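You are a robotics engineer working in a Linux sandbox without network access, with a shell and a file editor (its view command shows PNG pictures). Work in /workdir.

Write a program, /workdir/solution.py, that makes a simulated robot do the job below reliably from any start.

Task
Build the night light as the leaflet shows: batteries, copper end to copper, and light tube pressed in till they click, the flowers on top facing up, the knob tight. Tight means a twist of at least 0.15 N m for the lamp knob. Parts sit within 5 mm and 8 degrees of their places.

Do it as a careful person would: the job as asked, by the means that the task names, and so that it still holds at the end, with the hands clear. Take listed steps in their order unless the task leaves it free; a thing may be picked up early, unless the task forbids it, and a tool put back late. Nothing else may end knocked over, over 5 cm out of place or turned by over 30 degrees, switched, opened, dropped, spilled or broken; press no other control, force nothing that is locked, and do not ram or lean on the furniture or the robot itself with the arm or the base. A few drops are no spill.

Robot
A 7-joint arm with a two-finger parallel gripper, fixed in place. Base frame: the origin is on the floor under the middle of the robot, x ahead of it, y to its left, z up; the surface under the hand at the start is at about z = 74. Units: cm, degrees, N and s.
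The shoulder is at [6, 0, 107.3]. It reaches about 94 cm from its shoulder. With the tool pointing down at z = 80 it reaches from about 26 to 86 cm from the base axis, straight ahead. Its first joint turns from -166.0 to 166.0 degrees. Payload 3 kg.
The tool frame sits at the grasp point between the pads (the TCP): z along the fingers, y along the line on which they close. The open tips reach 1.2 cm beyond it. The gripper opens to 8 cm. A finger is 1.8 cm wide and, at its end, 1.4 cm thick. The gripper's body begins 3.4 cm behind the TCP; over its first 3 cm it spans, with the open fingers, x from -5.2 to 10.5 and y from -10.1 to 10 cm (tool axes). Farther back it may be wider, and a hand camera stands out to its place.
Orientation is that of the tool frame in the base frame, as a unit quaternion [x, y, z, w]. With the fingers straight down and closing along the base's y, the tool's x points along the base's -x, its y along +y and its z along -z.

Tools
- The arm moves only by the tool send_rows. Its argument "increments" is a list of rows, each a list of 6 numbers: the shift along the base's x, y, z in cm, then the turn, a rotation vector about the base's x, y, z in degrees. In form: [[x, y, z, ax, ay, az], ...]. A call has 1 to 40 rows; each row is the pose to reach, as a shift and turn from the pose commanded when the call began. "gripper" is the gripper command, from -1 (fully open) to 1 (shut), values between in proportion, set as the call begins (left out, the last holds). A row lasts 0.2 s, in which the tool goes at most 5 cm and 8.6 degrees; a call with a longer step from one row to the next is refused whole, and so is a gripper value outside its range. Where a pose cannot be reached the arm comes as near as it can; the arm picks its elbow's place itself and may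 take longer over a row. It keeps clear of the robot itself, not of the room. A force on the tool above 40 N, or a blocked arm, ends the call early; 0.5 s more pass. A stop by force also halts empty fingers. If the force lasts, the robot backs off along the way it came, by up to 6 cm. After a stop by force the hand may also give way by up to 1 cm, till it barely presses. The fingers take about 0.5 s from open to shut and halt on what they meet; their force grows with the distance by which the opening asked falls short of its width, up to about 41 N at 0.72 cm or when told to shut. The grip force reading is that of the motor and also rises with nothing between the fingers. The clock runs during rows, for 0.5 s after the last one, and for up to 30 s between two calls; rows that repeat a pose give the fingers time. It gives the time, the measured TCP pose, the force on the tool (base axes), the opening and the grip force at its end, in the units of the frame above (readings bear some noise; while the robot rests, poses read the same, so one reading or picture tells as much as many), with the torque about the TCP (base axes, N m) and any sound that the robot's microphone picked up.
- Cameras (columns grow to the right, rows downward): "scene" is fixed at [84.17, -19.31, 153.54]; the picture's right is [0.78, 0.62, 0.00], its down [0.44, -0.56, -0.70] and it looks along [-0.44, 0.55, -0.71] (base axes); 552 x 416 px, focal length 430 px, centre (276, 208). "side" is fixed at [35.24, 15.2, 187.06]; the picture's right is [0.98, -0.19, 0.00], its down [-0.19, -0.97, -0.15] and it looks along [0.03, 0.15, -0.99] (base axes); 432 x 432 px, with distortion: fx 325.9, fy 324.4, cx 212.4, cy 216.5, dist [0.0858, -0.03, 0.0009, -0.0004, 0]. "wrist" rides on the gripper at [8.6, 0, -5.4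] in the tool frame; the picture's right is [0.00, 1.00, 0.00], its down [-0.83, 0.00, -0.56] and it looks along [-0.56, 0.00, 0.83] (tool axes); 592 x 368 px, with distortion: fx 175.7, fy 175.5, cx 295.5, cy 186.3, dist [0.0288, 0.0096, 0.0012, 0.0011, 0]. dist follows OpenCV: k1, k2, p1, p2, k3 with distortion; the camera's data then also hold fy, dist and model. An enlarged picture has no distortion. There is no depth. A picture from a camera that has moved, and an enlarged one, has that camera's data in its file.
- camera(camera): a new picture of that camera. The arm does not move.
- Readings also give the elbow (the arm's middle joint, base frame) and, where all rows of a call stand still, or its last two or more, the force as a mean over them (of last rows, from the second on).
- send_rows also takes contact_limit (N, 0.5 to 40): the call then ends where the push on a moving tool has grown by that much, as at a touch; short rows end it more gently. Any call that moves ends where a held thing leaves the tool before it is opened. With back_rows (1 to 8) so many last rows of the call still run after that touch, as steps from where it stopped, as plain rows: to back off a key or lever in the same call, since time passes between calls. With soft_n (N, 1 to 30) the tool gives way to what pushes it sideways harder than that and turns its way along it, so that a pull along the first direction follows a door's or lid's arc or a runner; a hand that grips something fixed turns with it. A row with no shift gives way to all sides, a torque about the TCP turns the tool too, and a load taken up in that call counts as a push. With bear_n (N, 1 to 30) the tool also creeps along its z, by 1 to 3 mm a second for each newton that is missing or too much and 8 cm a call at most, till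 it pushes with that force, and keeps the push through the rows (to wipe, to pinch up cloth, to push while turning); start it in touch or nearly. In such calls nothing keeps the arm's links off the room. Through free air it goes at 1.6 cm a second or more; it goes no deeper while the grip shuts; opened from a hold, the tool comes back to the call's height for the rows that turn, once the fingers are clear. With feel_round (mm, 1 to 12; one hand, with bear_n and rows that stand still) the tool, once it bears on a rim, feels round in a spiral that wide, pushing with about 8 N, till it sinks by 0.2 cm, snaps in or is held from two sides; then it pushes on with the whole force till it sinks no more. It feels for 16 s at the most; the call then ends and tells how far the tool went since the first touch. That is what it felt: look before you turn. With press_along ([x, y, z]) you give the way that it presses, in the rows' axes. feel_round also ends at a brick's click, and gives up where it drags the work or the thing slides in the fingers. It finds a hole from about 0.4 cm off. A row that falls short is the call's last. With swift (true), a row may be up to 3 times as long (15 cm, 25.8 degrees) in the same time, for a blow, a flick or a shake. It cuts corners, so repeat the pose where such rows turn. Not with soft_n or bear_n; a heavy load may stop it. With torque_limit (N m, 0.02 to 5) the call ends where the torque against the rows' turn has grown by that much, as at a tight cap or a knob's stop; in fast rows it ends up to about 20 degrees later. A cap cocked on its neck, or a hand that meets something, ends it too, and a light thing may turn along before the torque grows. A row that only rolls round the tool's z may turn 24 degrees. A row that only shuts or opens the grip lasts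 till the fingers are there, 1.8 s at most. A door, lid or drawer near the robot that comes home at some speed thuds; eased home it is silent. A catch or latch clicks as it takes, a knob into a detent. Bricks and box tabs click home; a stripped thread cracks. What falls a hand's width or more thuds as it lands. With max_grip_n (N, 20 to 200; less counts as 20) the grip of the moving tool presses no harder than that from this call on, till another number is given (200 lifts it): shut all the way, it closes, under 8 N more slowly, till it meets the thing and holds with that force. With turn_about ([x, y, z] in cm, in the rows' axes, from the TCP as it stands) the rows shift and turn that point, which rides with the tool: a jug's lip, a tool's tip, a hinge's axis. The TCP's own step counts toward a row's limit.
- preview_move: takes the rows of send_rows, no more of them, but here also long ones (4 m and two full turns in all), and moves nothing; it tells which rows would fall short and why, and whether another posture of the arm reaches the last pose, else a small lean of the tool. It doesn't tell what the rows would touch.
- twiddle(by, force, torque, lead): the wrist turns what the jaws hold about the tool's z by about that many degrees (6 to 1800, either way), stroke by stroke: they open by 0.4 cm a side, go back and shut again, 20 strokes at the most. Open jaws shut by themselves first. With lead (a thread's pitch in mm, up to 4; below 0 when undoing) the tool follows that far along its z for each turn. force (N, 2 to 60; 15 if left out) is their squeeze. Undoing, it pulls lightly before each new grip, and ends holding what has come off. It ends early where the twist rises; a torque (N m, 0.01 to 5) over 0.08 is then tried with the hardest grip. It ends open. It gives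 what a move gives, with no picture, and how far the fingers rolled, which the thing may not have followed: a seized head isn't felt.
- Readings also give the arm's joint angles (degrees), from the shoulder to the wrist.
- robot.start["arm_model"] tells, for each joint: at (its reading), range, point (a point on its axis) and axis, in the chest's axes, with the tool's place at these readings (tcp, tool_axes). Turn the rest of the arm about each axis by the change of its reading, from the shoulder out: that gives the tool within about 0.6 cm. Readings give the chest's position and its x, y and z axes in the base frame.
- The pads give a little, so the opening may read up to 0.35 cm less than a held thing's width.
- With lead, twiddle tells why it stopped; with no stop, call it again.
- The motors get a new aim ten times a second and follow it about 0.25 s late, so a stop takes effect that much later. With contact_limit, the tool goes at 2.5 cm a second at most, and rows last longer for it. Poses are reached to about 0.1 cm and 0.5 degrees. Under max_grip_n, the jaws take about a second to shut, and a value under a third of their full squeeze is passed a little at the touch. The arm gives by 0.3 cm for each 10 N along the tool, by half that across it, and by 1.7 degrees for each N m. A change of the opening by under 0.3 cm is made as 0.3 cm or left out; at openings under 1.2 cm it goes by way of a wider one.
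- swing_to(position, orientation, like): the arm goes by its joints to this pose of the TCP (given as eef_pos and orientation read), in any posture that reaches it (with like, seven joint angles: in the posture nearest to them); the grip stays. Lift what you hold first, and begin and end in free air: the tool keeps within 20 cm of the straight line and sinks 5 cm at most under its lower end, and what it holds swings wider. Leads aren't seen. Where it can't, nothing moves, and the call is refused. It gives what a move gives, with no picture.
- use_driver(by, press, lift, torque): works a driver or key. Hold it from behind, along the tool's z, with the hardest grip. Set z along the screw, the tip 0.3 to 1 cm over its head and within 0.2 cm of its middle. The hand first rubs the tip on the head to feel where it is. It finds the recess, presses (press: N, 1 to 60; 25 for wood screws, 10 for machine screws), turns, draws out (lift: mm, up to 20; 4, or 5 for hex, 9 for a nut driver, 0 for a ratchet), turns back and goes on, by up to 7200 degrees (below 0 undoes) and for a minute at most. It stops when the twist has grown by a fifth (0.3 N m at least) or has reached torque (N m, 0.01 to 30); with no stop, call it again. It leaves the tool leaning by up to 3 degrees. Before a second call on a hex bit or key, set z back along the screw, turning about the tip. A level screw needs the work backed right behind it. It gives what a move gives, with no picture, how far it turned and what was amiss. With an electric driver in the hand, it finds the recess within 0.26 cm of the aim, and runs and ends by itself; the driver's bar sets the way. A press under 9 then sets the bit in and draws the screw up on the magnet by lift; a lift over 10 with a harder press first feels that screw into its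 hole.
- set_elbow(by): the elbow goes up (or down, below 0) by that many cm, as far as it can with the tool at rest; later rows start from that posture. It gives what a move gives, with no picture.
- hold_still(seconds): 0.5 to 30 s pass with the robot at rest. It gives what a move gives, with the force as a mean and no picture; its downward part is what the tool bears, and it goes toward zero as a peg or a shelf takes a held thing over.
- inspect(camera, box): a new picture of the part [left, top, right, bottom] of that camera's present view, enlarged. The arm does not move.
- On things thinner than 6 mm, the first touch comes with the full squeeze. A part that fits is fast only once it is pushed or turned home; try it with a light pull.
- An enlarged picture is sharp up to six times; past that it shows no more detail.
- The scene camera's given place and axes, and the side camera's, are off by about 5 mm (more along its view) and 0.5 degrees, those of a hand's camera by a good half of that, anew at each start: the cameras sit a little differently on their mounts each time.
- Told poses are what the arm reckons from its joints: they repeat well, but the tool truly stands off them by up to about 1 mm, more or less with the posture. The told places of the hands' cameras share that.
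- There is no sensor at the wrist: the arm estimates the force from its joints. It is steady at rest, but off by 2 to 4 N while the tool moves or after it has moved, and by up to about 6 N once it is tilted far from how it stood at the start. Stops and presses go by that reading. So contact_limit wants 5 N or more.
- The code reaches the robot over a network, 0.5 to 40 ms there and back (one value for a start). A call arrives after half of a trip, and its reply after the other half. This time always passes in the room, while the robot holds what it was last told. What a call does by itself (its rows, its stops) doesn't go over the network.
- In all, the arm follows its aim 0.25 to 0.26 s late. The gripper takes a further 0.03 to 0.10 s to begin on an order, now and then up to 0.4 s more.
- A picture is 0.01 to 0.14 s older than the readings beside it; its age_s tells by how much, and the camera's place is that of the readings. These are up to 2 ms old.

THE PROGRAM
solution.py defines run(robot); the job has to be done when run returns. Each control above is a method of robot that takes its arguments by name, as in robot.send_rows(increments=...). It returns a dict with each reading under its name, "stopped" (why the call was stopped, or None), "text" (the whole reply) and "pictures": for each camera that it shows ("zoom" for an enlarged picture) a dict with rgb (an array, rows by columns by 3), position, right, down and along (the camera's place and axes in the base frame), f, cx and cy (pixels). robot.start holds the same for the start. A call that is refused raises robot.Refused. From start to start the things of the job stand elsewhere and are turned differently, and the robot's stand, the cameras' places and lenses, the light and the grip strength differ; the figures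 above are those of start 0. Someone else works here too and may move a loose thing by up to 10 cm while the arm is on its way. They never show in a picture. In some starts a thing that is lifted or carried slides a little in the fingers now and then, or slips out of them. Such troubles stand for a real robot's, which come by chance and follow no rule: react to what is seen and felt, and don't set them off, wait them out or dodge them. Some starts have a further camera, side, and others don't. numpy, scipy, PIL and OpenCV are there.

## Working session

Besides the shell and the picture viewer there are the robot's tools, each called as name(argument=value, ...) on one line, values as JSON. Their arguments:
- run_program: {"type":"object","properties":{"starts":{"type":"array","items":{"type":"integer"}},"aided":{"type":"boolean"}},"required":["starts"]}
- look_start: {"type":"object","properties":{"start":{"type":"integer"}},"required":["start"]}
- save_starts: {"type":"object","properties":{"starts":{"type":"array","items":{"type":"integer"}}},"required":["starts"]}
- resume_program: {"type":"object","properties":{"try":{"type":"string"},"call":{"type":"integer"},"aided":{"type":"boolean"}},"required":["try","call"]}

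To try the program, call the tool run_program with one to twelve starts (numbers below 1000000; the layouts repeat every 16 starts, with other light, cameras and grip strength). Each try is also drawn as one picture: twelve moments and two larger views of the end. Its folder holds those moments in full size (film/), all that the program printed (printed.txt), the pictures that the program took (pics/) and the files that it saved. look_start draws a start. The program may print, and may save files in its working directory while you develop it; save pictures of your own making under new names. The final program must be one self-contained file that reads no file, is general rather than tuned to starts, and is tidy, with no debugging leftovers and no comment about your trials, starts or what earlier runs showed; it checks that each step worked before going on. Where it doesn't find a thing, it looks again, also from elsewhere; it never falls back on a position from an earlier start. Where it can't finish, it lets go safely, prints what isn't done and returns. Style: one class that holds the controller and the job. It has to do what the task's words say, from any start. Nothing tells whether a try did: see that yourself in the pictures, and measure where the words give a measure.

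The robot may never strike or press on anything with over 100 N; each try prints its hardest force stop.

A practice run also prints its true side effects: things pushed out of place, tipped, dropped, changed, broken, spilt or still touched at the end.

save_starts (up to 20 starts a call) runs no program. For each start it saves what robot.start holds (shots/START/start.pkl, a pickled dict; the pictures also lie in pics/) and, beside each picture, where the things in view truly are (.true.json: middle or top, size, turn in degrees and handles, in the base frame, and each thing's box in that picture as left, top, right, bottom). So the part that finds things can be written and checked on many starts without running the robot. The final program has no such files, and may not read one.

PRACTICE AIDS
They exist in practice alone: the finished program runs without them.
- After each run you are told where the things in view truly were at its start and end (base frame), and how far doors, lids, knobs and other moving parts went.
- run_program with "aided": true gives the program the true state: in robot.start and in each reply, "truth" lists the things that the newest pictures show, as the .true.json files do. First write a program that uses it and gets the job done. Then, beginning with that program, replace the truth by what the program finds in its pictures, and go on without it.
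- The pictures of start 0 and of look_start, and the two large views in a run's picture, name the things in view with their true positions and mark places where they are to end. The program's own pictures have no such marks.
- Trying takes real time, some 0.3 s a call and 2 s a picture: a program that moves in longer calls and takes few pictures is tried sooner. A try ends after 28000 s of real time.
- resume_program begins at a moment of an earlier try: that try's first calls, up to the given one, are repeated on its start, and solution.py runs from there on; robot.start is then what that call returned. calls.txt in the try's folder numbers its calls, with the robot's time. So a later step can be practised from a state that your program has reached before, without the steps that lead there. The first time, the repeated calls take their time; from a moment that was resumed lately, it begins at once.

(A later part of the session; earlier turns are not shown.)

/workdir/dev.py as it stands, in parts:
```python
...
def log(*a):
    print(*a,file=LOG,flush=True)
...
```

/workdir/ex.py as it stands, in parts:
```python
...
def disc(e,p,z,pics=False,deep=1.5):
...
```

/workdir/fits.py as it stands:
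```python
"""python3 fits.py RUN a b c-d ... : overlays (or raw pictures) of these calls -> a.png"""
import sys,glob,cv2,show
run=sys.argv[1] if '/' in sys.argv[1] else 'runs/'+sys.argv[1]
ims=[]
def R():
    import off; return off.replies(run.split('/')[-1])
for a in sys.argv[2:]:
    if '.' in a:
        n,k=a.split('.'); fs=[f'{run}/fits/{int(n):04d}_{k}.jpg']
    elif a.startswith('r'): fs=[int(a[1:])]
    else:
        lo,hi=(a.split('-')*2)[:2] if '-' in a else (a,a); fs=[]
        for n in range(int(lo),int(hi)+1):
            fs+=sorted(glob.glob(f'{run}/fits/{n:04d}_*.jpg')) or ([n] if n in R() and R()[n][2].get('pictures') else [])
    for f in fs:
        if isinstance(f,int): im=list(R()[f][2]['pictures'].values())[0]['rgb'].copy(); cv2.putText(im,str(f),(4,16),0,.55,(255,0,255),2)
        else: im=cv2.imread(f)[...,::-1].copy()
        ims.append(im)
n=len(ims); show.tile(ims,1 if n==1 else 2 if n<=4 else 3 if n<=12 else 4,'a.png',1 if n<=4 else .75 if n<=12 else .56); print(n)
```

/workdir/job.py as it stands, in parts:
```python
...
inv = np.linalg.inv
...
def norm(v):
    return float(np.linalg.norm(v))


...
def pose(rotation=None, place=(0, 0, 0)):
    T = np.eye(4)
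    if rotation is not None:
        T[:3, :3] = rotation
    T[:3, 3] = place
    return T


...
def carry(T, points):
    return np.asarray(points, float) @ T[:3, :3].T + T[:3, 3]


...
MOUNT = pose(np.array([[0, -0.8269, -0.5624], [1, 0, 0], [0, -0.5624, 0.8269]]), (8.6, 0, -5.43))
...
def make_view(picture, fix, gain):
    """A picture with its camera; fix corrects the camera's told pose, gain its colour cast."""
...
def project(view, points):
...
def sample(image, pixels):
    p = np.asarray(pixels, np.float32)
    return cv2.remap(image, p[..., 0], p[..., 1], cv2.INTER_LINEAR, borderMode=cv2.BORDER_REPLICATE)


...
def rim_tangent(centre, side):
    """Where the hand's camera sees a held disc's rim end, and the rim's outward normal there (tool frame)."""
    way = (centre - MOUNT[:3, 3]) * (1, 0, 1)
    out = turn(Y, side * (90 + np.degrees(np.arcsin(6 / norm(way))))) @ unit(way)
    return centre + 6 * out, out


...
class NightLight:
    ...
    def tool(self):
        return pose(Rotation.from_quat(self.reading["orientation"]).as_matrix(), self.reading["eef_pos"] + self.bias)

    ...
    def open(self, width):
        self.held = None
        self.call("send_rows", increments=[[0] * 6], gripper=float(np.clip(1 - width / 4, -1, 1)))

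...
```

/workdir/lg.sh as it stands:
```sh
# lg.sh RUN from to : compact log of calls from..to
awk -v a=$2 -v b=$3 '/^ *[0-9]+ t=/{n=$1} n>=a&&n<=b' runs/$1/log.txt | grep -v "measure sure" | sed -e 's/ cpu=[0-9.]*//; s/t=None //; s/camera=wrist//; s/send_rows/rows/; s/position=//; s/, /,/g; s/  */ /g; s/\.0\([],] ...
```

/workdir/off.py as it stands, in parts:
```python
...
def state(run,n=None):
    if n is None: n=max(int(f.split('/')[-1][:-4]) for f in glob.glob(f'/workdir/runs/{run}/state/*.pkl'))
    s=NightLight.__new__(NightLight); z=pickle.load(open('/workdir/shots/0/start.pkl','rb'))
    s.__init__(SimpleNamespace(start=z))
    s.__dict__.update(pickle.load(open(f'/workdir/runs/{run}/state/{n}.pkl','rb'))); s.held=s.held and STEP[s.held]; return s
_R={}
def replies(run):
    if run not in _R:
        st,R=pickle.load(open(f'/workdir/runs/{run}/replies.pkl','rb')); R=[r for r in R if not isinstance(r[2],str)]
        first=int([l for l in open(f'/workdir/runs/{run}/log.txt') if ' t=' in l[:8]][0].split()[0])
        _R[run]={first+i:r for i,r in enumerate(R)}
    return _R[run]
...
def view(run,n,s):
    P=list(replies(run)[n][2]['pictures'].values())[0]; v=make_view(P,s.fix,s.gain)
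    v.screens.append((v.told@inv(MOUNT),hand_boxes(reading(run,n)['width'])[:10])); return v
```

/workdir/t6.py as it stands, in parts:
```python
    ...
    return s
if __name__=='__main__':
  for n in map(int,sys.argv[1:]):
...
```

```bash
cd /workdir; grep -n "===\|!!!" runs/023_start2/log.txt | head -20; grep "held mirror" runs/023_start2/log.txt | head -20; grep "held.*disc" runs/023_start[046]/log.txt | cut -c1-200
```

```text
123:=== do first battery (state 44)
173:=== do second battery (state 78)
202:!!! second battery it cannot be placed as it is held
203:=== recover (state 93)
215:=== do second battery (state 102)
264:=== do cover (state 135)
306:=== do tube (state 161)
354:=== do red ring (state 190)
396:=== do mirror disc 1 (state 216)
427:!!! mirror disc 1 it does not show clearly in the fingers
428:=== recover (state 236)
447:=== do mirror disc 1 (state 252)
478:!!! mirror disc 1 it does not show clearly in the fingers
479:=== recover (state 272)
493:=== do mirror disc 1 (state 283)
524:!!! mirror disc 1 it does not show clearly in the fingers
525:=== recover (state 303)
539:=== do mirror disc 1 (state 314)
572:!!! mirror disc 1 it does not show clearly in the fingers
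573:=== recover (state 336)
     held mirror disc 1 moved None in_hand [-0.   -0.    3.96] axis [ 0. -1. -0.] | ERR [ 0.63 -1.76 -0.  ] truth yaw 25.0 tilt 180
     held mirror disc 1 moved None in_hand [-0.   -0.    3.96] axis [ 0. -1. -0.] | ERR [ 0.61 -1.75  0.05] truth yaw 25.0 tilt 180
     held mirror disc 1 moved None in_hand [ 0.01 -0.    3.95] axis [ 0. -1. -0.] | ERR [-0.04  0.07  0.01] truth yaw 27.0 tilt 180
     held mirror disc 1 moved None in_hand [ 0.01 -0.    3.95] axis [ 0. -1. -0.] | ERR [-0.08  0.06 -0.01] truth yaw 27.0 tilt 180
     held mirror disc 1 moved None in_hand [-0.03 -0.    3.87] axis [ 0. -1.  0.] | ERR [0.03 0.08 0.08] truth yaw 28.0 tilt 180
     held mirror disc 1 moved None in_hand [-0.03 -0.    3.87] axis [ 0. -1.  0.] | ERR [0.02 0.05 0.  ] truth yaw 28.0 tilt 180
     held mirror disc 1 moved None in_hand [ 0.02 -0.    3.93] axis [-0. -1. -0.] | ERR [-0.14 -0.1   0.02] truth yaw 28.0 tilt 180
     held mirror disc 1 moved None in_hand [ 0.02 -0.    3.93] axis [-0. -1. -0.] | ERR [-0.09 -0.04  0.06] truth yaw 28.0 tilt 180
     held mirror disc 1 moved None in_hand [ 0.04 -0.    3.95] axis [-0. -1.  0.] | ERR [-0.11  0.16  0.04] truth yaw 28.0 tilt 180
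     held mirror disc 1 moved None in_hand [ 0.04 -0.    3.95] axis [-0. -1.  0.] | ERR [-0.08  0.1   0.07] truth yaw 28.0 tilt 180
     held mirror disc 1 moved None in_hand [0.01 0.   3.83] axis [-0. -1.  0.] | ERR [0.03 0.21 0.05] truth yaw 28.0 tilt 180
     held mirror disc 1 moved None in_hand [0.01 0.   3.83] axis [-0. -1.  0.] | ERR [ 0.02  0.27 -0.05] truth yaw 28.0 tilt 180
     held mirror disc 1 moved None in_hand [0.08 0.   3.93] axis [ 0. -1.  0.] | ERR [-0.1   0.    0.01] truth yaw 28.0 tilt 180
     held mirror disc 1 moved None in_hand [0.08 0.   3.93] axis [ 0. -1.  0.] | ERR [-0.06  0.01 -0.02] truth yaw 28.0 tilt 180
runs/023_start0/log.txt:     held mirror disc 1 moved 0.08 in_hand [0.11 0.   3.88] axis [-0. -1.  0.] | ERR [-0.14  0.06  0.  ] truth yaw 24.0 tilt 180
runs/023_start0/log.txt:     held mirror disc 2 moved 0.11 in_hand [0.09 0.   3.89] axis [ 0. -1. -0.] | ERR [-0.02 -0.06  0.05] truth yaw 24.0 tilt 180
runs/023_start0/log.txt:     held mirror disc 3 moved 0.13 in_hand [0.16 0.   3.88] axis [-0. -1.  0.] | ERR [-0.09 -0.05  0.02] truth yaw 24.0 tilt 180
runs/023_start0/log.txt:     held mirror disc 3 moved 0.14 in_hand [0.02 0.   3.87] axis [-0. -1.  0.] | ERR [0.02 0.05 0.05] truth yaw 24.0 tilt 180
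runs/023_start0/log.txt:     held mirror disc 4 moved 0.09 in_hand [0.08 0.   3.86] axis [-0. -1.  0.] | ERR [-0.04 -0.09  0.02] truth yaw 24.0 tilt 180
runs/023_start0/log.txt:     held flower disc moved 0.09 in_hand [0.11 0.   5.12] axis [ 0. -1.  0.] | ERR [0.01 0.08 0.06] truth yaw 109.0 tilt 0
runs/023_start4/log.txt:     held mirror disc 1 moved 0.1 in_hand [-0.01  0.    3.97] axis [-0. -1.  0.] | ERR [-0.01  0.09  0.04] truth yaw -5.0 tilt 180
runs/023_start4/log.txt:     held mirror disc 2 moved 0.14 in_hand [-0.    0.    4.09] axis [-0. -1.  0.] | ERR [-0.13  0.05  0.08] truth yaw 5.0 tilt 180
runs/023_start4/log.txt:     held mirror disc 3 moved 0.06 in_hand [0.03 0.   3.92] axis [-0. -1.  0.] | ERR [-0.08 -0.04  0.04] truth yaw 5.0 tilt 180
runs/023_start4/log.txt:     held mirror disc 4 moved 0.05 in_hand [-0.01  0.    3.84] axis [-0. -1.  0.] | ERR [-0.09 -0.07  0.06] truth yaw 5.0 tilt 180
runs/023_start4/log.txt:     held flower disc moved 0.14 in_hand [0.06 0.   5.02] axis [-0. -1.  0.] | ERR [ 0.01 -0.09  0.04] truth yaw 80.0 tilt 0
runs/023_start6/log.txt:     held mirror disc 1 moved 1.28 in_hand [0.05 0.   5.22] axis [ 0. -1.  0.] | ERR [ 0.02 -0.21  0.01] truth yaw 5.0 tilt 180
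runs/023_start6/log.txt:     held mirror disc 1 moved 0.16 in_hand [0.03 0.   5.39] axis [ 0. -1.  0.] | ERR [0.03 0.   0.02] truth yaw 5.0 tilt 180
runs/023_start6/log.txt:     held mirror disc 2 moved 0.83 in_hand [-0.75  0.    4.2 ] axis [ 0. -1. -0.] | ERR [0.82 0.33 0.01] truth yaw 7.0 tilt 180
runs/023_start6/log.txt:     held mirror disc 2 moved 0.89 in_hand [0.08 0.   3.89] axis [ 0. -1. -0.] | ERR [ 0.06 -0.01  0.07] truth yaw 7.0 tilt 180
runs/023_start6/log.txt:     held mirror disc 2 moved 0.83 in_hand [-0.69  0.    4.18] axis [ 0. -1. -0.] | ERR [0.75 0.29 0.03] truth yaw 7.0 tilt 180
runs/023_start6/log.txt:     held mirror disc 2 moved 0.22 in_hand [-0.91  0.    4.21] axis [ 0. -1. -0.] | ERR [0.99 0.33 0.08] truth yaw 6.0 tilt 179
runs/023_start6/log.txt:     held mirror disc 2 moved 1.14 in_hand [0.19 0.   3.94] axis [ 0. -1. -0.] | ERR [-0.03 -0.04  0.08] truth yaw 17.0 tilt 180
runs/023_start6/log.txt:     held mirror disc 2 moved 0.15 in_hand [0.06 0.   3.85] axis [ 0. -1. -0.] | ERR [ 0.02 -0.11  0.09] truth yaw 7.0 tilt 180
runs/023_start6/log.txt:     held mirror disc 3 moved 0.15 in_hand [0.06 0.   3.74] axis [ 0. -1. -0.] | ERR [ 0.01 -0.03  0.03] truth yaw 17.0 tilt 180
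runs/023_start6/log.txt:     held mirror disc 4 moved 0.1 in_hand [0.09 0.   3.8 ] axis [ 0. -1.  0.] | ERR [-0.01 -0.   -0.  ] truth yaw 17.0 tilt 180
runs/023_start6/log.txt:     held flower disc moved 0.1 in_hand [0.14 0.   5.08] axis [ 0. -1. -0.] | ERR [ 0.08 -0.03  0.08] truth yaw 112.0 tilt 0
```

View /workdir/a.png

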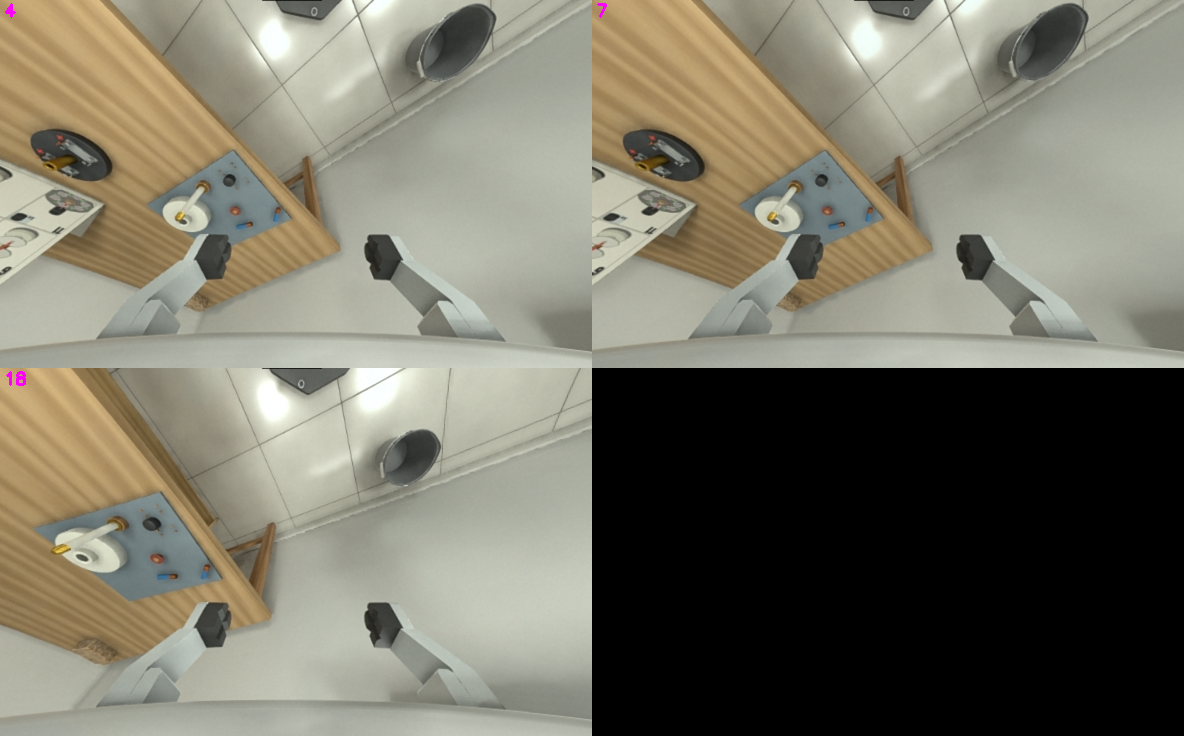

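```bash
cd /workdir; sh lg.sh 023_start2 252 272 200; grep -n "do mirror disc 2" runs/023_start6/log.txt
```

```text
 252 t=383.9 rows n=3 to=[0,0,4.38,0,0,0] -> p=[62.15,13.32,91.36] F=[1.7,-0.8,-1.8] w=1.29 
=== do mirror disc 1 (state 252)
 253 t=385.6 rows n=1 to=[0,0,0,0,0,0] gripper=0.52 -> p=[62.15,13.32,91.34] F=[1.7,-0.8,-1.6] w=1.89 
 254 t=388.0 swing_to [55.8,6.9,90.8] like=[8,7,-0,136,-1,37,54] -> p=[55.77,6.88,90.8] F=[1.4,0.1,0.8] w=1.89 
 255 inspect 
 fit0 measure score 0.69 at [62.35 13.18 81.05] axis [-0.71 -0.7 0.02]
 remember mirror disc 1 [62.35 13.18 81.05] axis [-0.71 -0.7 0.02] | ERR [ 0.05 -0.02 -0.15] truth yaw -45.0 tilt 89
 256 t=389.9 rows n=3 to=[6.72,6.47,0.17,-0.3,0.4,-0.01] -> p=[62.55,13.44,90.97] F=[1.4,-2,-0.2] w=1.89 
 257 t=390.6 rows n=1 to=[-0.07,-0.11,-1.2,0.1,-0.13,0.25] -> p=[62.46,13.28,89.81] F=[1.6,-1.4,2.1] w=1.89 
 258 inspect 
 fit0 measure score 0.62 at [62.32 13.17 81.06] axis [-0.72 -0.7 0.02]
 remember mirror disc 1 [62.32 13.17 81.06] axis [-0.72 -0.7 0.02] | ERR [ 0.02 -0.03 -0.14] truth yaw -45.0 tilt 89
 259 t=391.5 rows n=1 to=[-0.02,0.05,-1.05,-0.07,0.06,-0.26] -> p=[62.41,13.35,88.7] F=[1.2,-0.6,0.8] w=1.89 
 260 t=394.1 rows n=10 to=[-0.01,-0.07,-3.74,-0.07,0.06,-0.26] contact_limit=6 -> p=[62.43,13.3,85.01] F=[2.1,0,1.6] w=1.89 
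 261 t=395.0 rows n=1 to=[0,0,0,0,0,0] gripper=1.0 max_grip_n=200 -> p=[62.41,13.29,85.01] F=[1.5,-1.6,1.3] w=0.09 
 262 t=396.5 rows n=5 to=[0,0,3,0,0,0] -> p=[62.39,13.29,88.01] F=[0.6,-1.4,-1.3] w=0.09 
 263 t=397.4 rows n=1 to=[0,0,3,0,0,0] -> p=[62.41,13.28,91.01] F=[0.9,-1.7,-0.1] w=0.09 
 264 t=401.1 swing_to [57.6,12.1,97.1] like=[12,5,2,129,-1,48,59] -> p=[57.61,12.08,97.02] F=[1.6,-0.3,1.4] w=0.09 
 265 t=405.0 swing_to [44.7,55.4,100.9] like=[38,28,1,110,102,79,-50] -> p=[44.7,55.39,100.9] F=[6.8,-1.1,-2.4] w=0.09 
 266 t=406.0 swing_to [44.7,55.4,94.9] like=[38,35,1,108,103,80,-55] -> p=[44.78,55.39,94.87] F=[5.6,1.4,-0.5] w=0.09 
 267 inspect 
 268 inspect 
 held mirror disc 1 moved None in_hand [ 0.01 -0. 3.95] axis [ 0. -1. -0.] | ERR [-0.04 0.07 0.01] truth yaw 27.0 tilt 180
 269 inspect 
 fit0 measure_lamp score 0.51 at [43.18 59. 74.12] axis [-0. 0. 1.]
 lamp ok [43.18 59. 74.12] yaw 42.9 tilt 0.00 | ERR [-0.12 -0.1 -2.58] truth yaw 43.0 tilt 0
 270 t=407.4 rows n=2 to=[0.03,0.02,2.02,-0.27,0.11,0.08] -> p=[44.73,55.37,96.86] F=[6.4,1.7,-2.2] w=0.09 
 271 inspect 
 272 inspect 
 held mirror disc 1 moved None in_hand [ 0.01 -0. 3.95] axis [ 0. -1. -0.] | ERR [-0.08 0.06 -0.01] truth yaw 27.0 tilt 180
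!!! mirror disc 1 it does not show clearly in the fingers
=== recover (state 272)
449:=== do mirror disc 2 (state 258)
```

```bash
cd /workdir; grep -n "held mirror disc 2" -B2 runs/023_start6/log.txt | grep inspect | cut -c1-40; python3 fits.py 023_start2 r267 r268 r271 r272
```

```text
469- 272 t=None cpu=0.0 inspect camera=w
470- 273 t=None cpu=0.0 inspect camera=w
476- 276 t=None cpu=0.0 inspect camera=w
477- 277 t=None cpu=0.0 inspect camera=w
483- 280 t=None cpu=0.0 inspect camera=w
484- 281 t=None cpu=0.0 inspect camera=w
490- 284 t=None cpu=0.0 inspect camera=w
491- 285 t=None cpu=0.0 inspect camera=w
506- 296 t=None cpu=0.0 inspect camera=w
507- 297 t=None cpu=0.0 inspect camera=w
513- 300 t=None cpu=0.0 inspect camera=w
514- 301 t=None cpu=0.0 inspect camera=w
4
```

View /workdir/a.png

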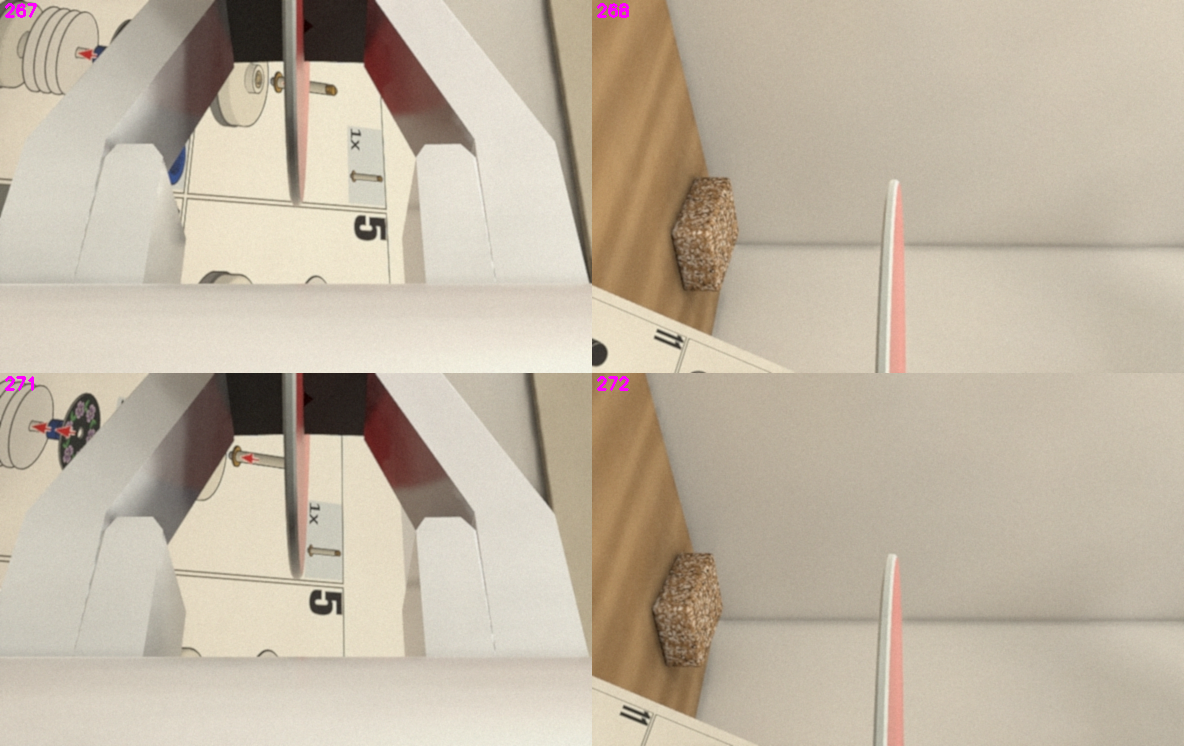

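```bash
cd /workdir; cat > rimdata.py <<'E'
"""collect rim pictures with the true overshoot -> rim.pkl"""
from off import *
import re,os
out=pickle.load(open('rim.pkl','rb')) if os.path.exists('rim.pkl') else []
have={d['run'] for d in out}
for path in sorted(glob.glob('runs/*/replies.pkl')):
    run=path.split('/')[1]
    if run in have or int(run[:3])<19 or not glob.glob(f'runs/{run}/state/*.pkl'): continue
    L=open(f'runs/{run}/log.txt').read().split('\n'); R=replies(run); s=state(run); last=[]
    for l in L:
        m=re.match(r' *(\d+) t=\S+ cpu=\S+ (\w+)',l)
        if m: last.append((int(m.group(1)),m.group(2)))
        m=re.match(r' *held (.*disc.*) moved (\S+) in_hand \[(.*?)\] axis.*ERR \[(.*?)\]',l)
        if m and last[-1][1]==last[-2][1]=='inspect':
            ns=[last[-2][0],last[-1][0]]
            vs=[view(run,n,s) for n in ns]; tool=vs[0].told@inv(MOUNT)
            ih=np.array(m.group(3).split(),float); err=np.array(m.group(4).split(),float)
            true=ih-tool[:3,:3].T@err
            pics=[list(R[n][2]['pictures'].values())[0] for n in ns]
            out.append(dict(run=run,ns=ns,name=m.group(1),moved=m.group(2),ih=ih,true=true,pics=pics,fix=s.fix,gain=s.gain,tool=tool))
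    off=sys.modules['off']; off._R.clear()
pickle.dump(out,open('rim.pkl','wb'))
for d in out: print(d['run'],d['ns'],d['name'],d['moved'],d['ih'],d['true'],(MOUNT@d['fix'])[:3,3])
E
export OMP_NUM_THREADS=1; python3 rimdata.py
```

```text
021_start0 [186, 187] mirror disc 1 0.42 [0.35 0.   5.3 ] [-0.02 -0.08  6.52] [ 9.   -0.13 -5.5 ]
021_start0 [189, 190] mirror disc 1 0.00 [0.35 0.   5.3 ] [-0.01  0.02  6.55] [ 9.   -0.13 -5.5 ]
021_start0 [195, 196] mirror disc 1 0.04 [0.39 0.   5.31] [ 0.02 -0.04  6.61] [ 9.   -0.13 -5.5 ]
021_start0 [201, 202] mirror disc 1 0.02 [0.41 0.   5.31] [ 0.04 -0.05  6.54] [ 9.   -0.13 -5.5 ]
021_start0 [207, 208] mirror disc 1 0.06 [0.35 0.   5.3 ] [ 0.05 -0.    6.64] [ 9.   -0.13 -5.5 ]
021_start0 [213, 214] mirror disc 1 0.06 [0.41 0.   5.32] [ 0.04 -0.04  6.59] [ 9.   -0.13 -5.5 ]
021_start5 [190, 191] mirror disc 1 0.33 [0.22 0.   5.  ] [0.22 0.   5.09] [ 8.5   0.02 -5.7 ]
021_start5 [196, 197] mirror disc 1 0.05 [0.21 0.   5.05] [ 0.19 -0.04  5.04] [ 8.5   0.02 -5.7 ]
021_start5 [203, 204] mirror disc 1 0.00 [0.21 0.   5.05] [0.21 0.05 5.06] [ 8.5   0.02 -5.7 ]
021_start5 [209, 210] mirror disc 1 0.06 [0.18 0.   4.99] [0.13 0.02 5.08] [ 8.5   0.02 -5.7 ]
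021_start5 [215, 216] mirror disc 1 0.02 [0.19 0.   5.01] [0.21 0.06 5.06] [ 8.5   0.02 -5.7 ]
021_start5 [221, 222] mirror disc 1 0.07 [0.24 0.   4.96] [0.14 0.04 5.09] [ 8.5   0.02 -5.7 ]
021_start5 [264, 265] mirror disc 2 0.14 [0.06 0.   5.08] [ 0.05 -0.03  5.12] [ 8.5   0.02 -5.7 ]
021_start5 [270, 271] mirror disc 2 0.05 [0.07 0.   5.03] [0.02 0.   5.15] [ 8.5   0.02 -5.7 ]
021_start5 [276, 277] mirror disc 2 0.07 [0.02 0.   5.08] [ 0.02 -0.02  5.17] [ 8.5   0.02 -5.7 ]
021_start5 [283, 284] mirror disc 2 0.10 [0.11 0.   5.04] [0.03 0.03 5.13] [ 8.5   0.02 -5.7 ]
021_start5 [289, 290] mirror disc 2 0.00 [0.11 0.   5.04] [0.04 0.03 5.1 ] [ 8.5   0.02 -5.7 ]
021_start5 [295, 296] mirror disc 2 0.04 [0.08 0.   5.07] [0.05 0.04 5.14] [ 8.5   0.02 -5.7 ]
021_start5 [301, 302] mirror disc 2 0.02 [0.07 0.   5.06] [0.04 0.04 5.14] [ 8.5   0.02 -5.7 ]
021_start5 [345, 346] mirror disc 3 0.11 [0.05 0.   5.09] [ 0.07 -0.    5.09] [ 8.5   0.02 -5.7 ]
021_start5 [351, 352] mirror disc 3 0.11 [0.06 0.   4.98] [-0.    0.01  5.1 ] [ 8.5   0.02 -5.7 ]
021_start5 [357, 358] mirror disc 3 0.11 [0.05 0.   5.09] [ 0.07 -0.04  5.13] [ 8.5   0.02 -5.7 ]
021_start5 [363, 364] mirror disc 3 0.05 [0.06 0.   5.04] [0.02 0.05 5.16] [ 8.5   0.02 -5.7 ]
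021_start5 [369, 370] mirror disc 3 0.03 [0.07 0.   5.02] [0.03 0.02 5.1 ] [ 8.5   0.02 -5.7 ]
021_start5 [375, 376] mirror disc 3 0.00 [0.07 0.   5.02] [ 0.07 -0.01  5.09] [ 8.5   0.02 -5.7 ]
021_start5 [381, 382] mirror disc 3 0.04 [0.03 0.   5.01] [-0.02  0.04  5.12] [ 8.5   0.02 -5.7 ]
021_start5 [455, 456] mirror disc 4 0.39 [0.29 0.   4.9 ] [0.18 0.03 5.  ] [ 8.5   0.02 -5.7 ]
021_start5 [458, 459] mirror disc 4 0.14 [0.28 0.   5.04] [0.26 0.01 5.06] [ 8.5   0.02 -5.7 ]
021_start5 [500, 501] flower disc 0.10 [0.06 0.   5.06] [0.03 0.03 5.1 ] [ 8.5   0.02 -5.7 ]
021_start6 [187, 188] mirror disc 1 0.47 [0.37 0.   4.98] [ 0.18 -0.01  5.08] [ 9.04  0.02 -5.92]
021_start6 [190, 191] mirror disc 1 0.22 [0.5  0.   4.81] [ 0.13 -0.06  5.1 ] [ 9.04  0.02 -5.92]
021_start6 [196, 197] mirror disc 1 0.10 [0.49 0.   4.9 ] [ 0.1  -0.01  5.08] [ 9.04  0.02 -5.92]
021_start6 [202, 203] mirror disc 1 0.18 [0.63 0.   4.79] [ 0.19 -0.03  5.08] [ 9.04  0.02 -5.92]
021_start6 [208, 209] mirror disc 1 0.19 [0.81 0.   4.71] [0.11 0.   5.11] [ 9.04  0.02 -5.92]
021_start6 [215, 216] mirror disc 1 0.63 [0.25 0.   5.01] [0.19 0.   5.1 ] [ 9.04  0.02 -5.92]
021_start6 [218, 219] mirror disc 1 1.51 [1.61 0.   4.36] [ 0.14 -0.03  5.06] [ 9.04  0.02 -5.92]
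021_start6 [221, 222] mirror disc 1 0.00 [1.61 0.   4.36] [ 0.11 -0.06  5.06] [ 9.04  0.02 -5.92]
021_start6 [227, 228] mirror disc 1 0.14 [1.71 0.   4.25] [ 0.18 -0.07  5.09] [ 9.04  0.02 -5.92]
021_start6 [233, 234] mirror disc 1 0.04 [1.72 0.   4.29] [ 0.17 -0.02  5.1 ] [ 9.04  0.02 -5.92]
021_start6 [240, 241] mirror disc 1 0.22 [1.93 0.   4.22] [0.12 0.03 5.12] [ 9.04  0.02 -5.92]
023_start0 [221, 222] mirror disc 1 0.08 [0.11 0.   3.88] [ 0.   -0.    3.77] [ 9.   -0.13 -5.5 ]
023_start0 [273, 274] mirror disc 2 0.11 [0.09 0.   3.89] [ 0.05 -0.05  3.94] [ 9.   -0.13 -5.5 ]
023_start0 [334, 335] mirror disc 3 0.13 [0.16 0.   3.88] [ 0.06 -0.02  3.89] [ 9.   -0.13 -5.5 ]
023_start0 [347, 348] mirror disc 3 0.14 [0.02 0.   3.87] [ 0.06 -0.05  3.83] [ 9.   -0.13 -5.5 ]
023_start0 [402, 403] mirror disc 4 0.09 [0.08 0.   3.86] [ 0.01 -0.02  3.93] [ 9.   -0.13 -5.5 ]
023_start0 [457, 458] flower disc 0.09 [0.11 0.   5.12] [0.18 0.06 5.07] [ 9.   -0.13 -5.5 ]
023_start2 [231, 232] mirror disc 1 None [-0.   -0.    3.96] [-0.09 -0.    5.83] [ 8.69  0.37 -5.37]
023_start2 [235, 236] mirror disc 1 None [-0.   -0.    3.96] [-0.12 -0.05  5.81] [ 8.69  0.37 -5.37]
023_start2 [267, 268] mirror disc 1 None [ 0.01 -0.    3.95] [ 0.   -0.01  3.87] [ 8.69  0.37 -5.37]
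023_start2 [271, 272] mirror disc 1 None [ 0.01 -0.    3.95] [-0.04  0.01  3.86] [ 8.69  0.37 -5.37]
023_start2 [298, 299] mirror disc 1 None [-0.03 -0.    3.87] [ 0.03 -0.08  3.81] [ 8.69  0.37 -5.37]
023_start2 [302, 303] mirror disc 1 None [-0.03 -0.    3.87] [0.01 0.   3.83] [ 8.69  0.37 -5.37]
023_start2 [331, 332] mirror disc 1 None [ 0.02 -0.    3.93] [-0.15 -0.02  3.97] [ 8.69  0.37 -5.37]
023_start2 [335, 336] mirror disc 1 None [ 0.02 -0.    3.93] [-0.08 -0.06  3.93] [ 8.69  0.37 -5.37]
023_start2 [369, 370] mirror disc 1 None [ 0.04 -0.    3.95] [ 0.   -0.04  3.76] [ 8.69  0.37 -5.37]
023_start2 [373, 374] mirror disc 1 None [ 0.04 -0.    3.95] [ 0.   -0.07  3.83] [ 8.69  0.37 -5.37]
023_start2 [401, 402] mirror disc 1 None [0.01 0.   3.83] [ 0.12 -0.05  3.65] [ 8.69  0.37 -5.37]
023_start2 [405, 406] mirror disc 1 None [0.01 0.   3.83] [0.13 0.05 3.59] [ 8.69  0.37 -5.37]
023_start2 [434, 435] mirror disc 1 None [0.08 0.   3.93] [-0.01 -0.01  3.89] [ 8.69  0.37 -5.37]
023_start2 [438, 439] mirror disc 1 None [0.08 0.   3.93] [0.03 0.02 3.9 ] [ 8.69  0.37 -5.37]
023_start4 [214, 215] mirror disc 1 0.1 [-0.01  0.    3.97] [-0.03 -0.04  3.88] [ 9.07 -0.15 -5.62]
023_start4 [274, 275] mirror disc 2 0.14 [-0.    0.    4.09] [-0.13 -0.08  4.03] [ 9.07 -0.15 -5.62]
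023_start4 [335, 336] mirror disc 3 0.06 [0.03 0.   3.92] [-0.05 -0.04  3.96] [ 9.07 -0.15 -5.62]
023_start4 [389, 390] mirror disc 4 0.05 [-0.01  0.    3.84] [-0.1  -0.06  3.9 ] [ 9.07 -0.15 -5.62]
023_start4 [447, 448] flower disc 0.14 [0.06 0.   5.02] [-0.03  0.04  5.02] [ 9.07 -0.15 -5.62]
023_start6 [210, 211] mirror disc 1 1.28 [0.05 0.   5.22] [ 0.05 -0.01  5.43] [ 9.04  0.02 -5.92]
023_start6 [214, 215] mirror disc 1 0.16 [0.03 0.   5.39] [ 0.06 -0.02  5.39] [ 9.04  0.02 -5.92]
023_start6 [272, 273] mirror disc 2 0.83 [-0.75  0.    4.2 ] [ 0.09 -0.01  3.93] [ 9.04  0.02 -5.92]
023_start6 [276, 277] mirror disc 2 0.89 [0.08 0.   3.89] [ 0.14 -0.07  3.9 ] [ 9.04  0.02 -5.92]
023_start6 [280, 281] mirror disc 2 0.83 [-0.69  0.    4.18] [ 0.08 -0.03  3.95] [ 9.04  0.02 -5.92]
023_start6 [284, 285] mirror disc 2 0.22 [-0.91  0.    4.21] [ 0.1  -0.07  3.95] [ 9.04  0.02 -5.92]
023_start6 [296, 297] mirror disc 2 1.14 [0.19 0.   3.94] [ 0.15 -0.08  3.97] [ 9.04  0.02 -5.92]
023_start6 [300, 301] mirror disc 2 0.15 [0.06 0.   3.85] [ 0.07 -0.09  3.96] [ 9.04  0.02 -5.92]
023_start6 [361, 362] mirror disc 3 0.15 [0.06 0.   3.74] [ 0.06 -0.03  3.77] [ 9.04  0.02 -5.92]
023_start6 [421, 422] mirror disc 4 0.1 [0.09 0.   3.8 ] [0.08 0.   3.8 ] [ 9.04  0.02 -5.92]
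023_start6 [475, 476] flower disc 0.1 [0.14 0.   5.08] [0.08 0.08 5.02] [ 9.04  0.02 -5.92]
```

```bash
cd /workdir; cat > rimshow.py <<'E'
from off import *
D=pickle.load(open('rim.pkl','rb'))
def strips(d):
    out=[]
    for side,p in zip((-1,1),d['pics']):
        v=make_view(p,d['fix'],d['gain']); end,o=rim_tangent(d['true']*(1,0,1),side)
        along,across=np.arange(-2.0,1.4,0.02),np.arange(-0.6,0.6,0.02)
        out.append((sample(v.rgb,project(v,carry(d['tool'],end+along[:,None,None]*o+across[:,None]*Y)))*255).astype('u1'))
    return out
if __name__=='__main__':
    idx=[int(a) for a in sys.argv[1:]] or list(range(0,len(D),2))
    cols=[]
    for i in idx:
        a,b=strips(D[i]); c=np.vstack([a,np.zeros((3,60,3),'u1'),b]); c=np.hstack([c,np.zeros((len(c),2,3),'u1')]); cv2.putText(c,str(i),(2,12),0,.4,(255,0,255),1); c[100,:5]=(0,255,0); c[273,:5]=(0,255,0); cols.append(c)
    while len(cols)%20: cols.append(cols[0]*0)
    im=np.vstack([np.hstack(cols[k:k+20]) for k in range(0,len(cols),20)])
    cv2.imwrite('a.png',cv2.resize(im,None,fx=1.25,fy=1.25)[...,::-1])
E
python3 rimshow.py 0 6 12 19 26 28 29 31 33 35 39 40 41 42 44 45 46 48 49 52 54 57 60 61 62 63 64 65 66 67 68 69 70 71 72 73 74 75
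```

```text
(no output)
```

View /workdir/a.png

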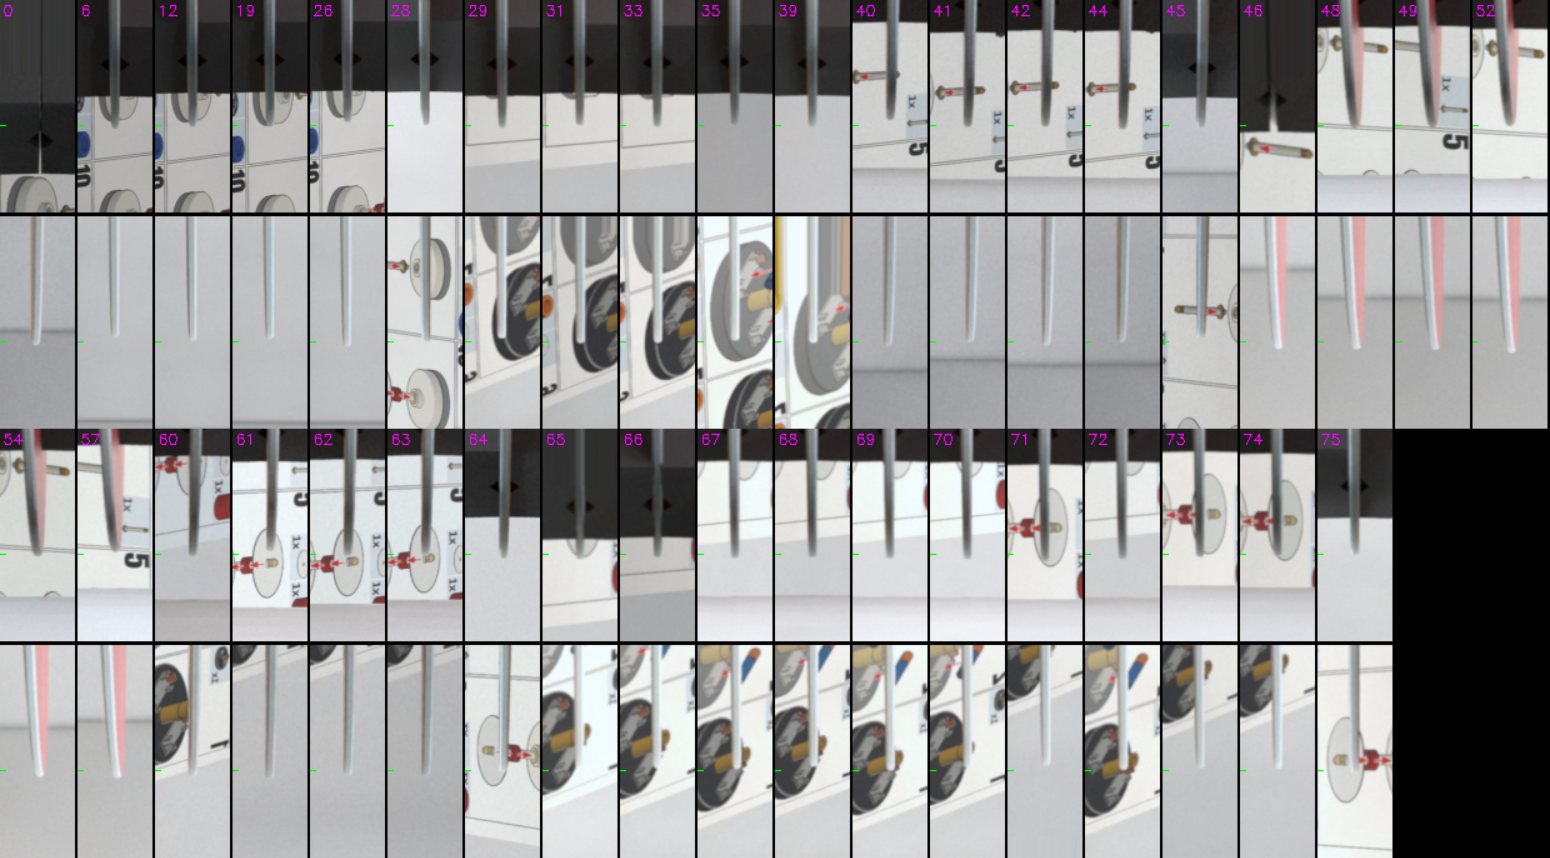

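```bash
cd /workdir; cat > rimtest.py <<'E'
from off import *
D=pickle.load(open('rim.pkl','rb'))
def rim_overshoot2(view, tool, end, out, P, full=False):
    along, across = np.arange(-3.0, 2.2, 0.02), np.arange(-0.5, 0.5, 0.015)
    points = carry(tool, end + along[:, None, None] * out + across[:, None] * Y)
    strip = sample(view.lab, project(view, points))
    def step(a, b, size): 
        g = np.linalg.norm(cv2.blur(a - b, size), axis=2); return g**2 / (g**2 + P['n']**2)
    sides = step(np.roll(strip, 1, 1), np.roll(strip, -1, 1), (1, 5))
    sides = cv2.dilate(sides, np.ones((1, 3)))
    cap = np.linalg.norm(cv2.blur(np.roll(strip, 2, 0) - np.roll(strip, -2, 0), (5, 1)), axis=2); cap = cap**2/(cap**2+P['c']**2)
    left, right = np.roll(sides, 4, 1), np.roll(sides, -4, 1)
    rim = P['w'] * np.minimum(left, right) + (1 - P['w']) * (left + right) / 2
    eye = carry(inv(tool), view.pose[:3, 3])
    back = np.arange(4, P['b'])
    bend = np.round(-eye[1] * np.sqrt(12 * 0.02 * back) / (norm(end - eye) - np.sqrt(12 * 0.02 * back)) / 0.015).astype(int)
    def mean(image, rows, shifts): return np.mean([np.roll(image, (r, -c), (0, 1)) for r, c in zip(rows, shifts)], axis=0)
    def worst(image, rows, shifts): return np.max([np.roll(image, (r, -c), (0, 1)) for r, c in zip(rows, shifts)], axis=0)
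    before = mean(rim, back, bend); near = mean(rim, back[:8], bend)
    after = mean(rim, range(-P['a'], -3), [0] * 99)
    worth = (before + near) / 2 * (1 - P['aw'] * after) * (P['c0'] + (1 - P['c0']) * cap) * (1 - P['x'] * worst(cap, back[3:], bend[3:]))
    worth = worth[50:-20, 20:-20].max(1); along = along[50:-20]
    i = worth.argmax()
    return along[i], worth[i], worth[np.abs(along - along[i]) > 0.25].max()
P0=dict(n=2.0,c=5.0,w=0.5,b=45,a=16,aw=0.7,c0=0.2,x=0.7)
def run(P,verbose=False):
    E=[]
    for k,d in enumerate(D):
        for side,v in zip((-1,1),d['views']):
            if side<0 and d['true'][2]>5.55: continue
            end,o=rim_tangent(d['true']*(1,0,1),side)
            s,w,w2=rim_overshoot2(v,d['tool'],end,o,P); E.append((k,side,s,w,w2))
    E=np.array(E)
    if verbose:
        for e in E:
            if abs(e[2])>.15 or e[4]>.6*e[3] or e[3]<.3: print(e)
        for side in (-1,1): e=E[E[:,1]==side]; print(side,'median',np.median(e[:,2]),'std',e[:,2].std(),'worth',np.percentile(e[:,3],[0,5,50]),'second',np.percentile(e[:,4],[50,95,100]))
    return (np.abs(E[:,2])>.22).sum(), round(float(np.mean((E[:,4]/E[:,3])**3)),3), round(float((E[:,4]/E[:,3]).max()),2), round(E[:,3].min(),2), round(E[:,4].max(),2)
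for d in D: d['views']=[make_view(p,d['fix'],d['gain']) for p in d['pics']]
if __name__=='__main__':
    print(run(P0,True))
    for k,vals in dict(n=(1.3,3),c=(3,8),w=(0,1),b=(25,70),a=(10,22),aw=(.4,.9),c0=(0,.5),x=(.4,.9)).items():
        for v in vals: print(k,v,run({**P0,k:v}))
E
export OMP_NUM_THREADS=1; python3 rimtest.py
```

```text
[ 7.   -1.   -0.1   0.52  0.35]
[ 8.   -1.   -0.06  0.6   0.43]
[ 9.   -1.   -0.02  0.54  0.34]
[12.   -1.   -0.02  0.59  0.5 ]
[15.   -1.   -0.52  0.55  0.54]
[17.   -1.    0.02  0.61  0.43]
[18.   -1.   -0.04  0.58  0.39]
[19.   -1.   -0.02  0.63  0.38]
[20.   -1.   -0.02  0.6   0.48]
[21.   -1.    0.02  0.66  0.4 ]
[22.   -1.    0.04  0.59  0.38]
[23.   -1.    0.02  0.5   0.49]
[24.   -1.    0.06  0.58  0.38]
[25.   -1.   -0.04  0.63  0.38]
[26.   -1.   -0.1   0.55  0.48]
[27.   -1.   -0.02  0.59  0.45]
[29.   -1.    0.02  0.46  0.41]
[29.    1.   -1.4   0.48  0.48]
[30.   -1.    0.    0.51  0.4 ]
[30.    1.   -1.3   0.56  0.46]
[31.   -1.   -0.02  0.46  0.41]
[31.    1.   -1.26  0.52  0.48]
[32.   -1.    0.    0.48  0.35]
[32.    1.   -0.08  0.7   0.47]
[33.   -1.    0.    0.44  0.37]
[33.    1.   -0.02  0.58  0.47]
[34.   -1.    0.    0.56  0.41]
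[34.    1.   -0.08  0.74  0.59]
[35.   -1.   -0.06  0.55  0.37]
[36.   -1.   -0.06  0.54  0.52]
[37.   -1.   -0.02  0.51  0.48]
[38.   -1.    0.    0.52  0.49]
[39.   -1.   -0.48  0.48  0.46]
[40.   -1.   -0.12  0.53  0.39]
[41.   -1.   -0.04  0.59  0.4 ]
[42.   -1.   -0.02  0.59  0.42]
[43.   -1.   -0.1   0.56  0.37]
[44.   -1.    0.02  0.58  0.38]
[45.    1.   -0.1   0.67  0.54]
[48.   -1.    0.04  0.66  0.47]
[48.    1.    0.12  0.74  0.45]
[49.   -1.   -0.22  0.65  0.47]
[50.   -1.   -0.02  0.62  0.47]
[51.   -1.   -0.22  0.65  0.6 ]
[52.   -1.   -0.02  0.6   0.46]
[52.    1.    0.16  0.79  0.46]
[53.   -1.   -0.48  0.63  0.57]
[53.    1.    0.1   0.74  0.48]
[54.   -1.    0.    0.69  0.43]
[55.   -1.    0.06  0.63  0.61]
[55.    1.    0.12  0.78  0.47]
[56.   -1.   -0.02  0.67  0.45]
[57.   -1.   -0.38  0.61  0.57]
[58.   -1.   -0.02  0.63  0.44]
[59.   -1.   -0.14  0.62  0.58]
[60.    1.    0.04  0.55  0.36]
[61.   -1.   -0.36  0.5   0.37]
[61.    1.    0.08  0.59  0.4 ]
[62.   -1.    0.    0.37  0.37]
[63.   -1.   -0.04  0.38  0.37]
[63.    1.    0.04  0.58  0.42]
[64.    1.   -0.26  0.59  0.58]
[65.   -1.    0.06  0.43  0.35]
[66.   -1.   -1.44  0.67  0.46]
[67.   -1.    0.04  0.59  0.5 ]
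[68.   -1.    0.    0.61  0.49]
[69.   -1.    0.02  0.64  0.43]
[70.   -1.    0.06  0.55  0.39]
[71.   -1.   -1.86  0.63  0.54]
[72.   -1.    0.02  0.67  0.5 ]
[72.    1.   -0.04  0.49  0.3 ]
[73.   -1.    0.    0.68  0.54]
[74.   -1.    0.    0.54  0.53]
[75.    1.   -0.02  0.49  0.33]
-1 median -0.019999999999997353 std 0.29898834616397457 worth [0.37 0.45 0.59] second [0.41 0.57 0.61]
1 median 2.6645352591003757e-15 std 0.2668419755008511 worth [0.45 0.49 0.68] second [0.3  0.48 0.59]
(np.int64(11), 0.304, 1.0, np.float64(0.37), np.float64(0.61))
n 1.3 (np.int64(17), 0.305, 1.0, np.float64(0.35), np.float64(0.61))
n 3 (np.int64(8), 0.301, 0.99, np.float64(0.4), np.float64(0.59))
c 3 (np.int64(19), 0.364, 1.0, np.float64(0.34), np.float64(0.66))
c 8 (np.int64(7), 0.258, 1.0, np.float64(0.44), np.float64(0.63))
w 0 (np.int64(7), 0.277, 0.99, np.float64(0.36), np.float64(0.52))
w 1 (np.int64(19), 0.34, 1.0, np.float64(0.39), np.float64(0.7))
b 25 (np.int64(15), 0.328, 1.0, np.float64(0.42), np.float64(0.67))
b 70 (np.int64(11), 0.276, 0.99, np.float64(0.37), np.float64(0.59))
a 10 (np.int64(12), 0.303, 0.99, np.float64(0.34), np.float64(0.62))
a 22 (np.int64(10), 0.298, 0.99, np.float64(0.42), np.float64(0.61))
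aw 0.4 (np.int64(19), 0.424, 0.99, np.float64(0.48), np.float64(0.69))
aw 0.9 (np.int64(9), 0.241, 1.0, np.float64(0.33), np.float64(0.56))
c0 0 (np.int64(12), 0.295, 1.0, np.float64(0.36), np.float64(0.6))
c0 0.5 (np.int64(12), 0.335, 0.99, np.float64(0.39), np.float64(0.64))
x 0.4 (np.int64(6), 0.281, 0.99, np.float64(0.48), np.float64(0.65))
x 0.9 (np.int64(20), 0.318, 0.99, np.float64(0.34), np.float64(0.59))
```

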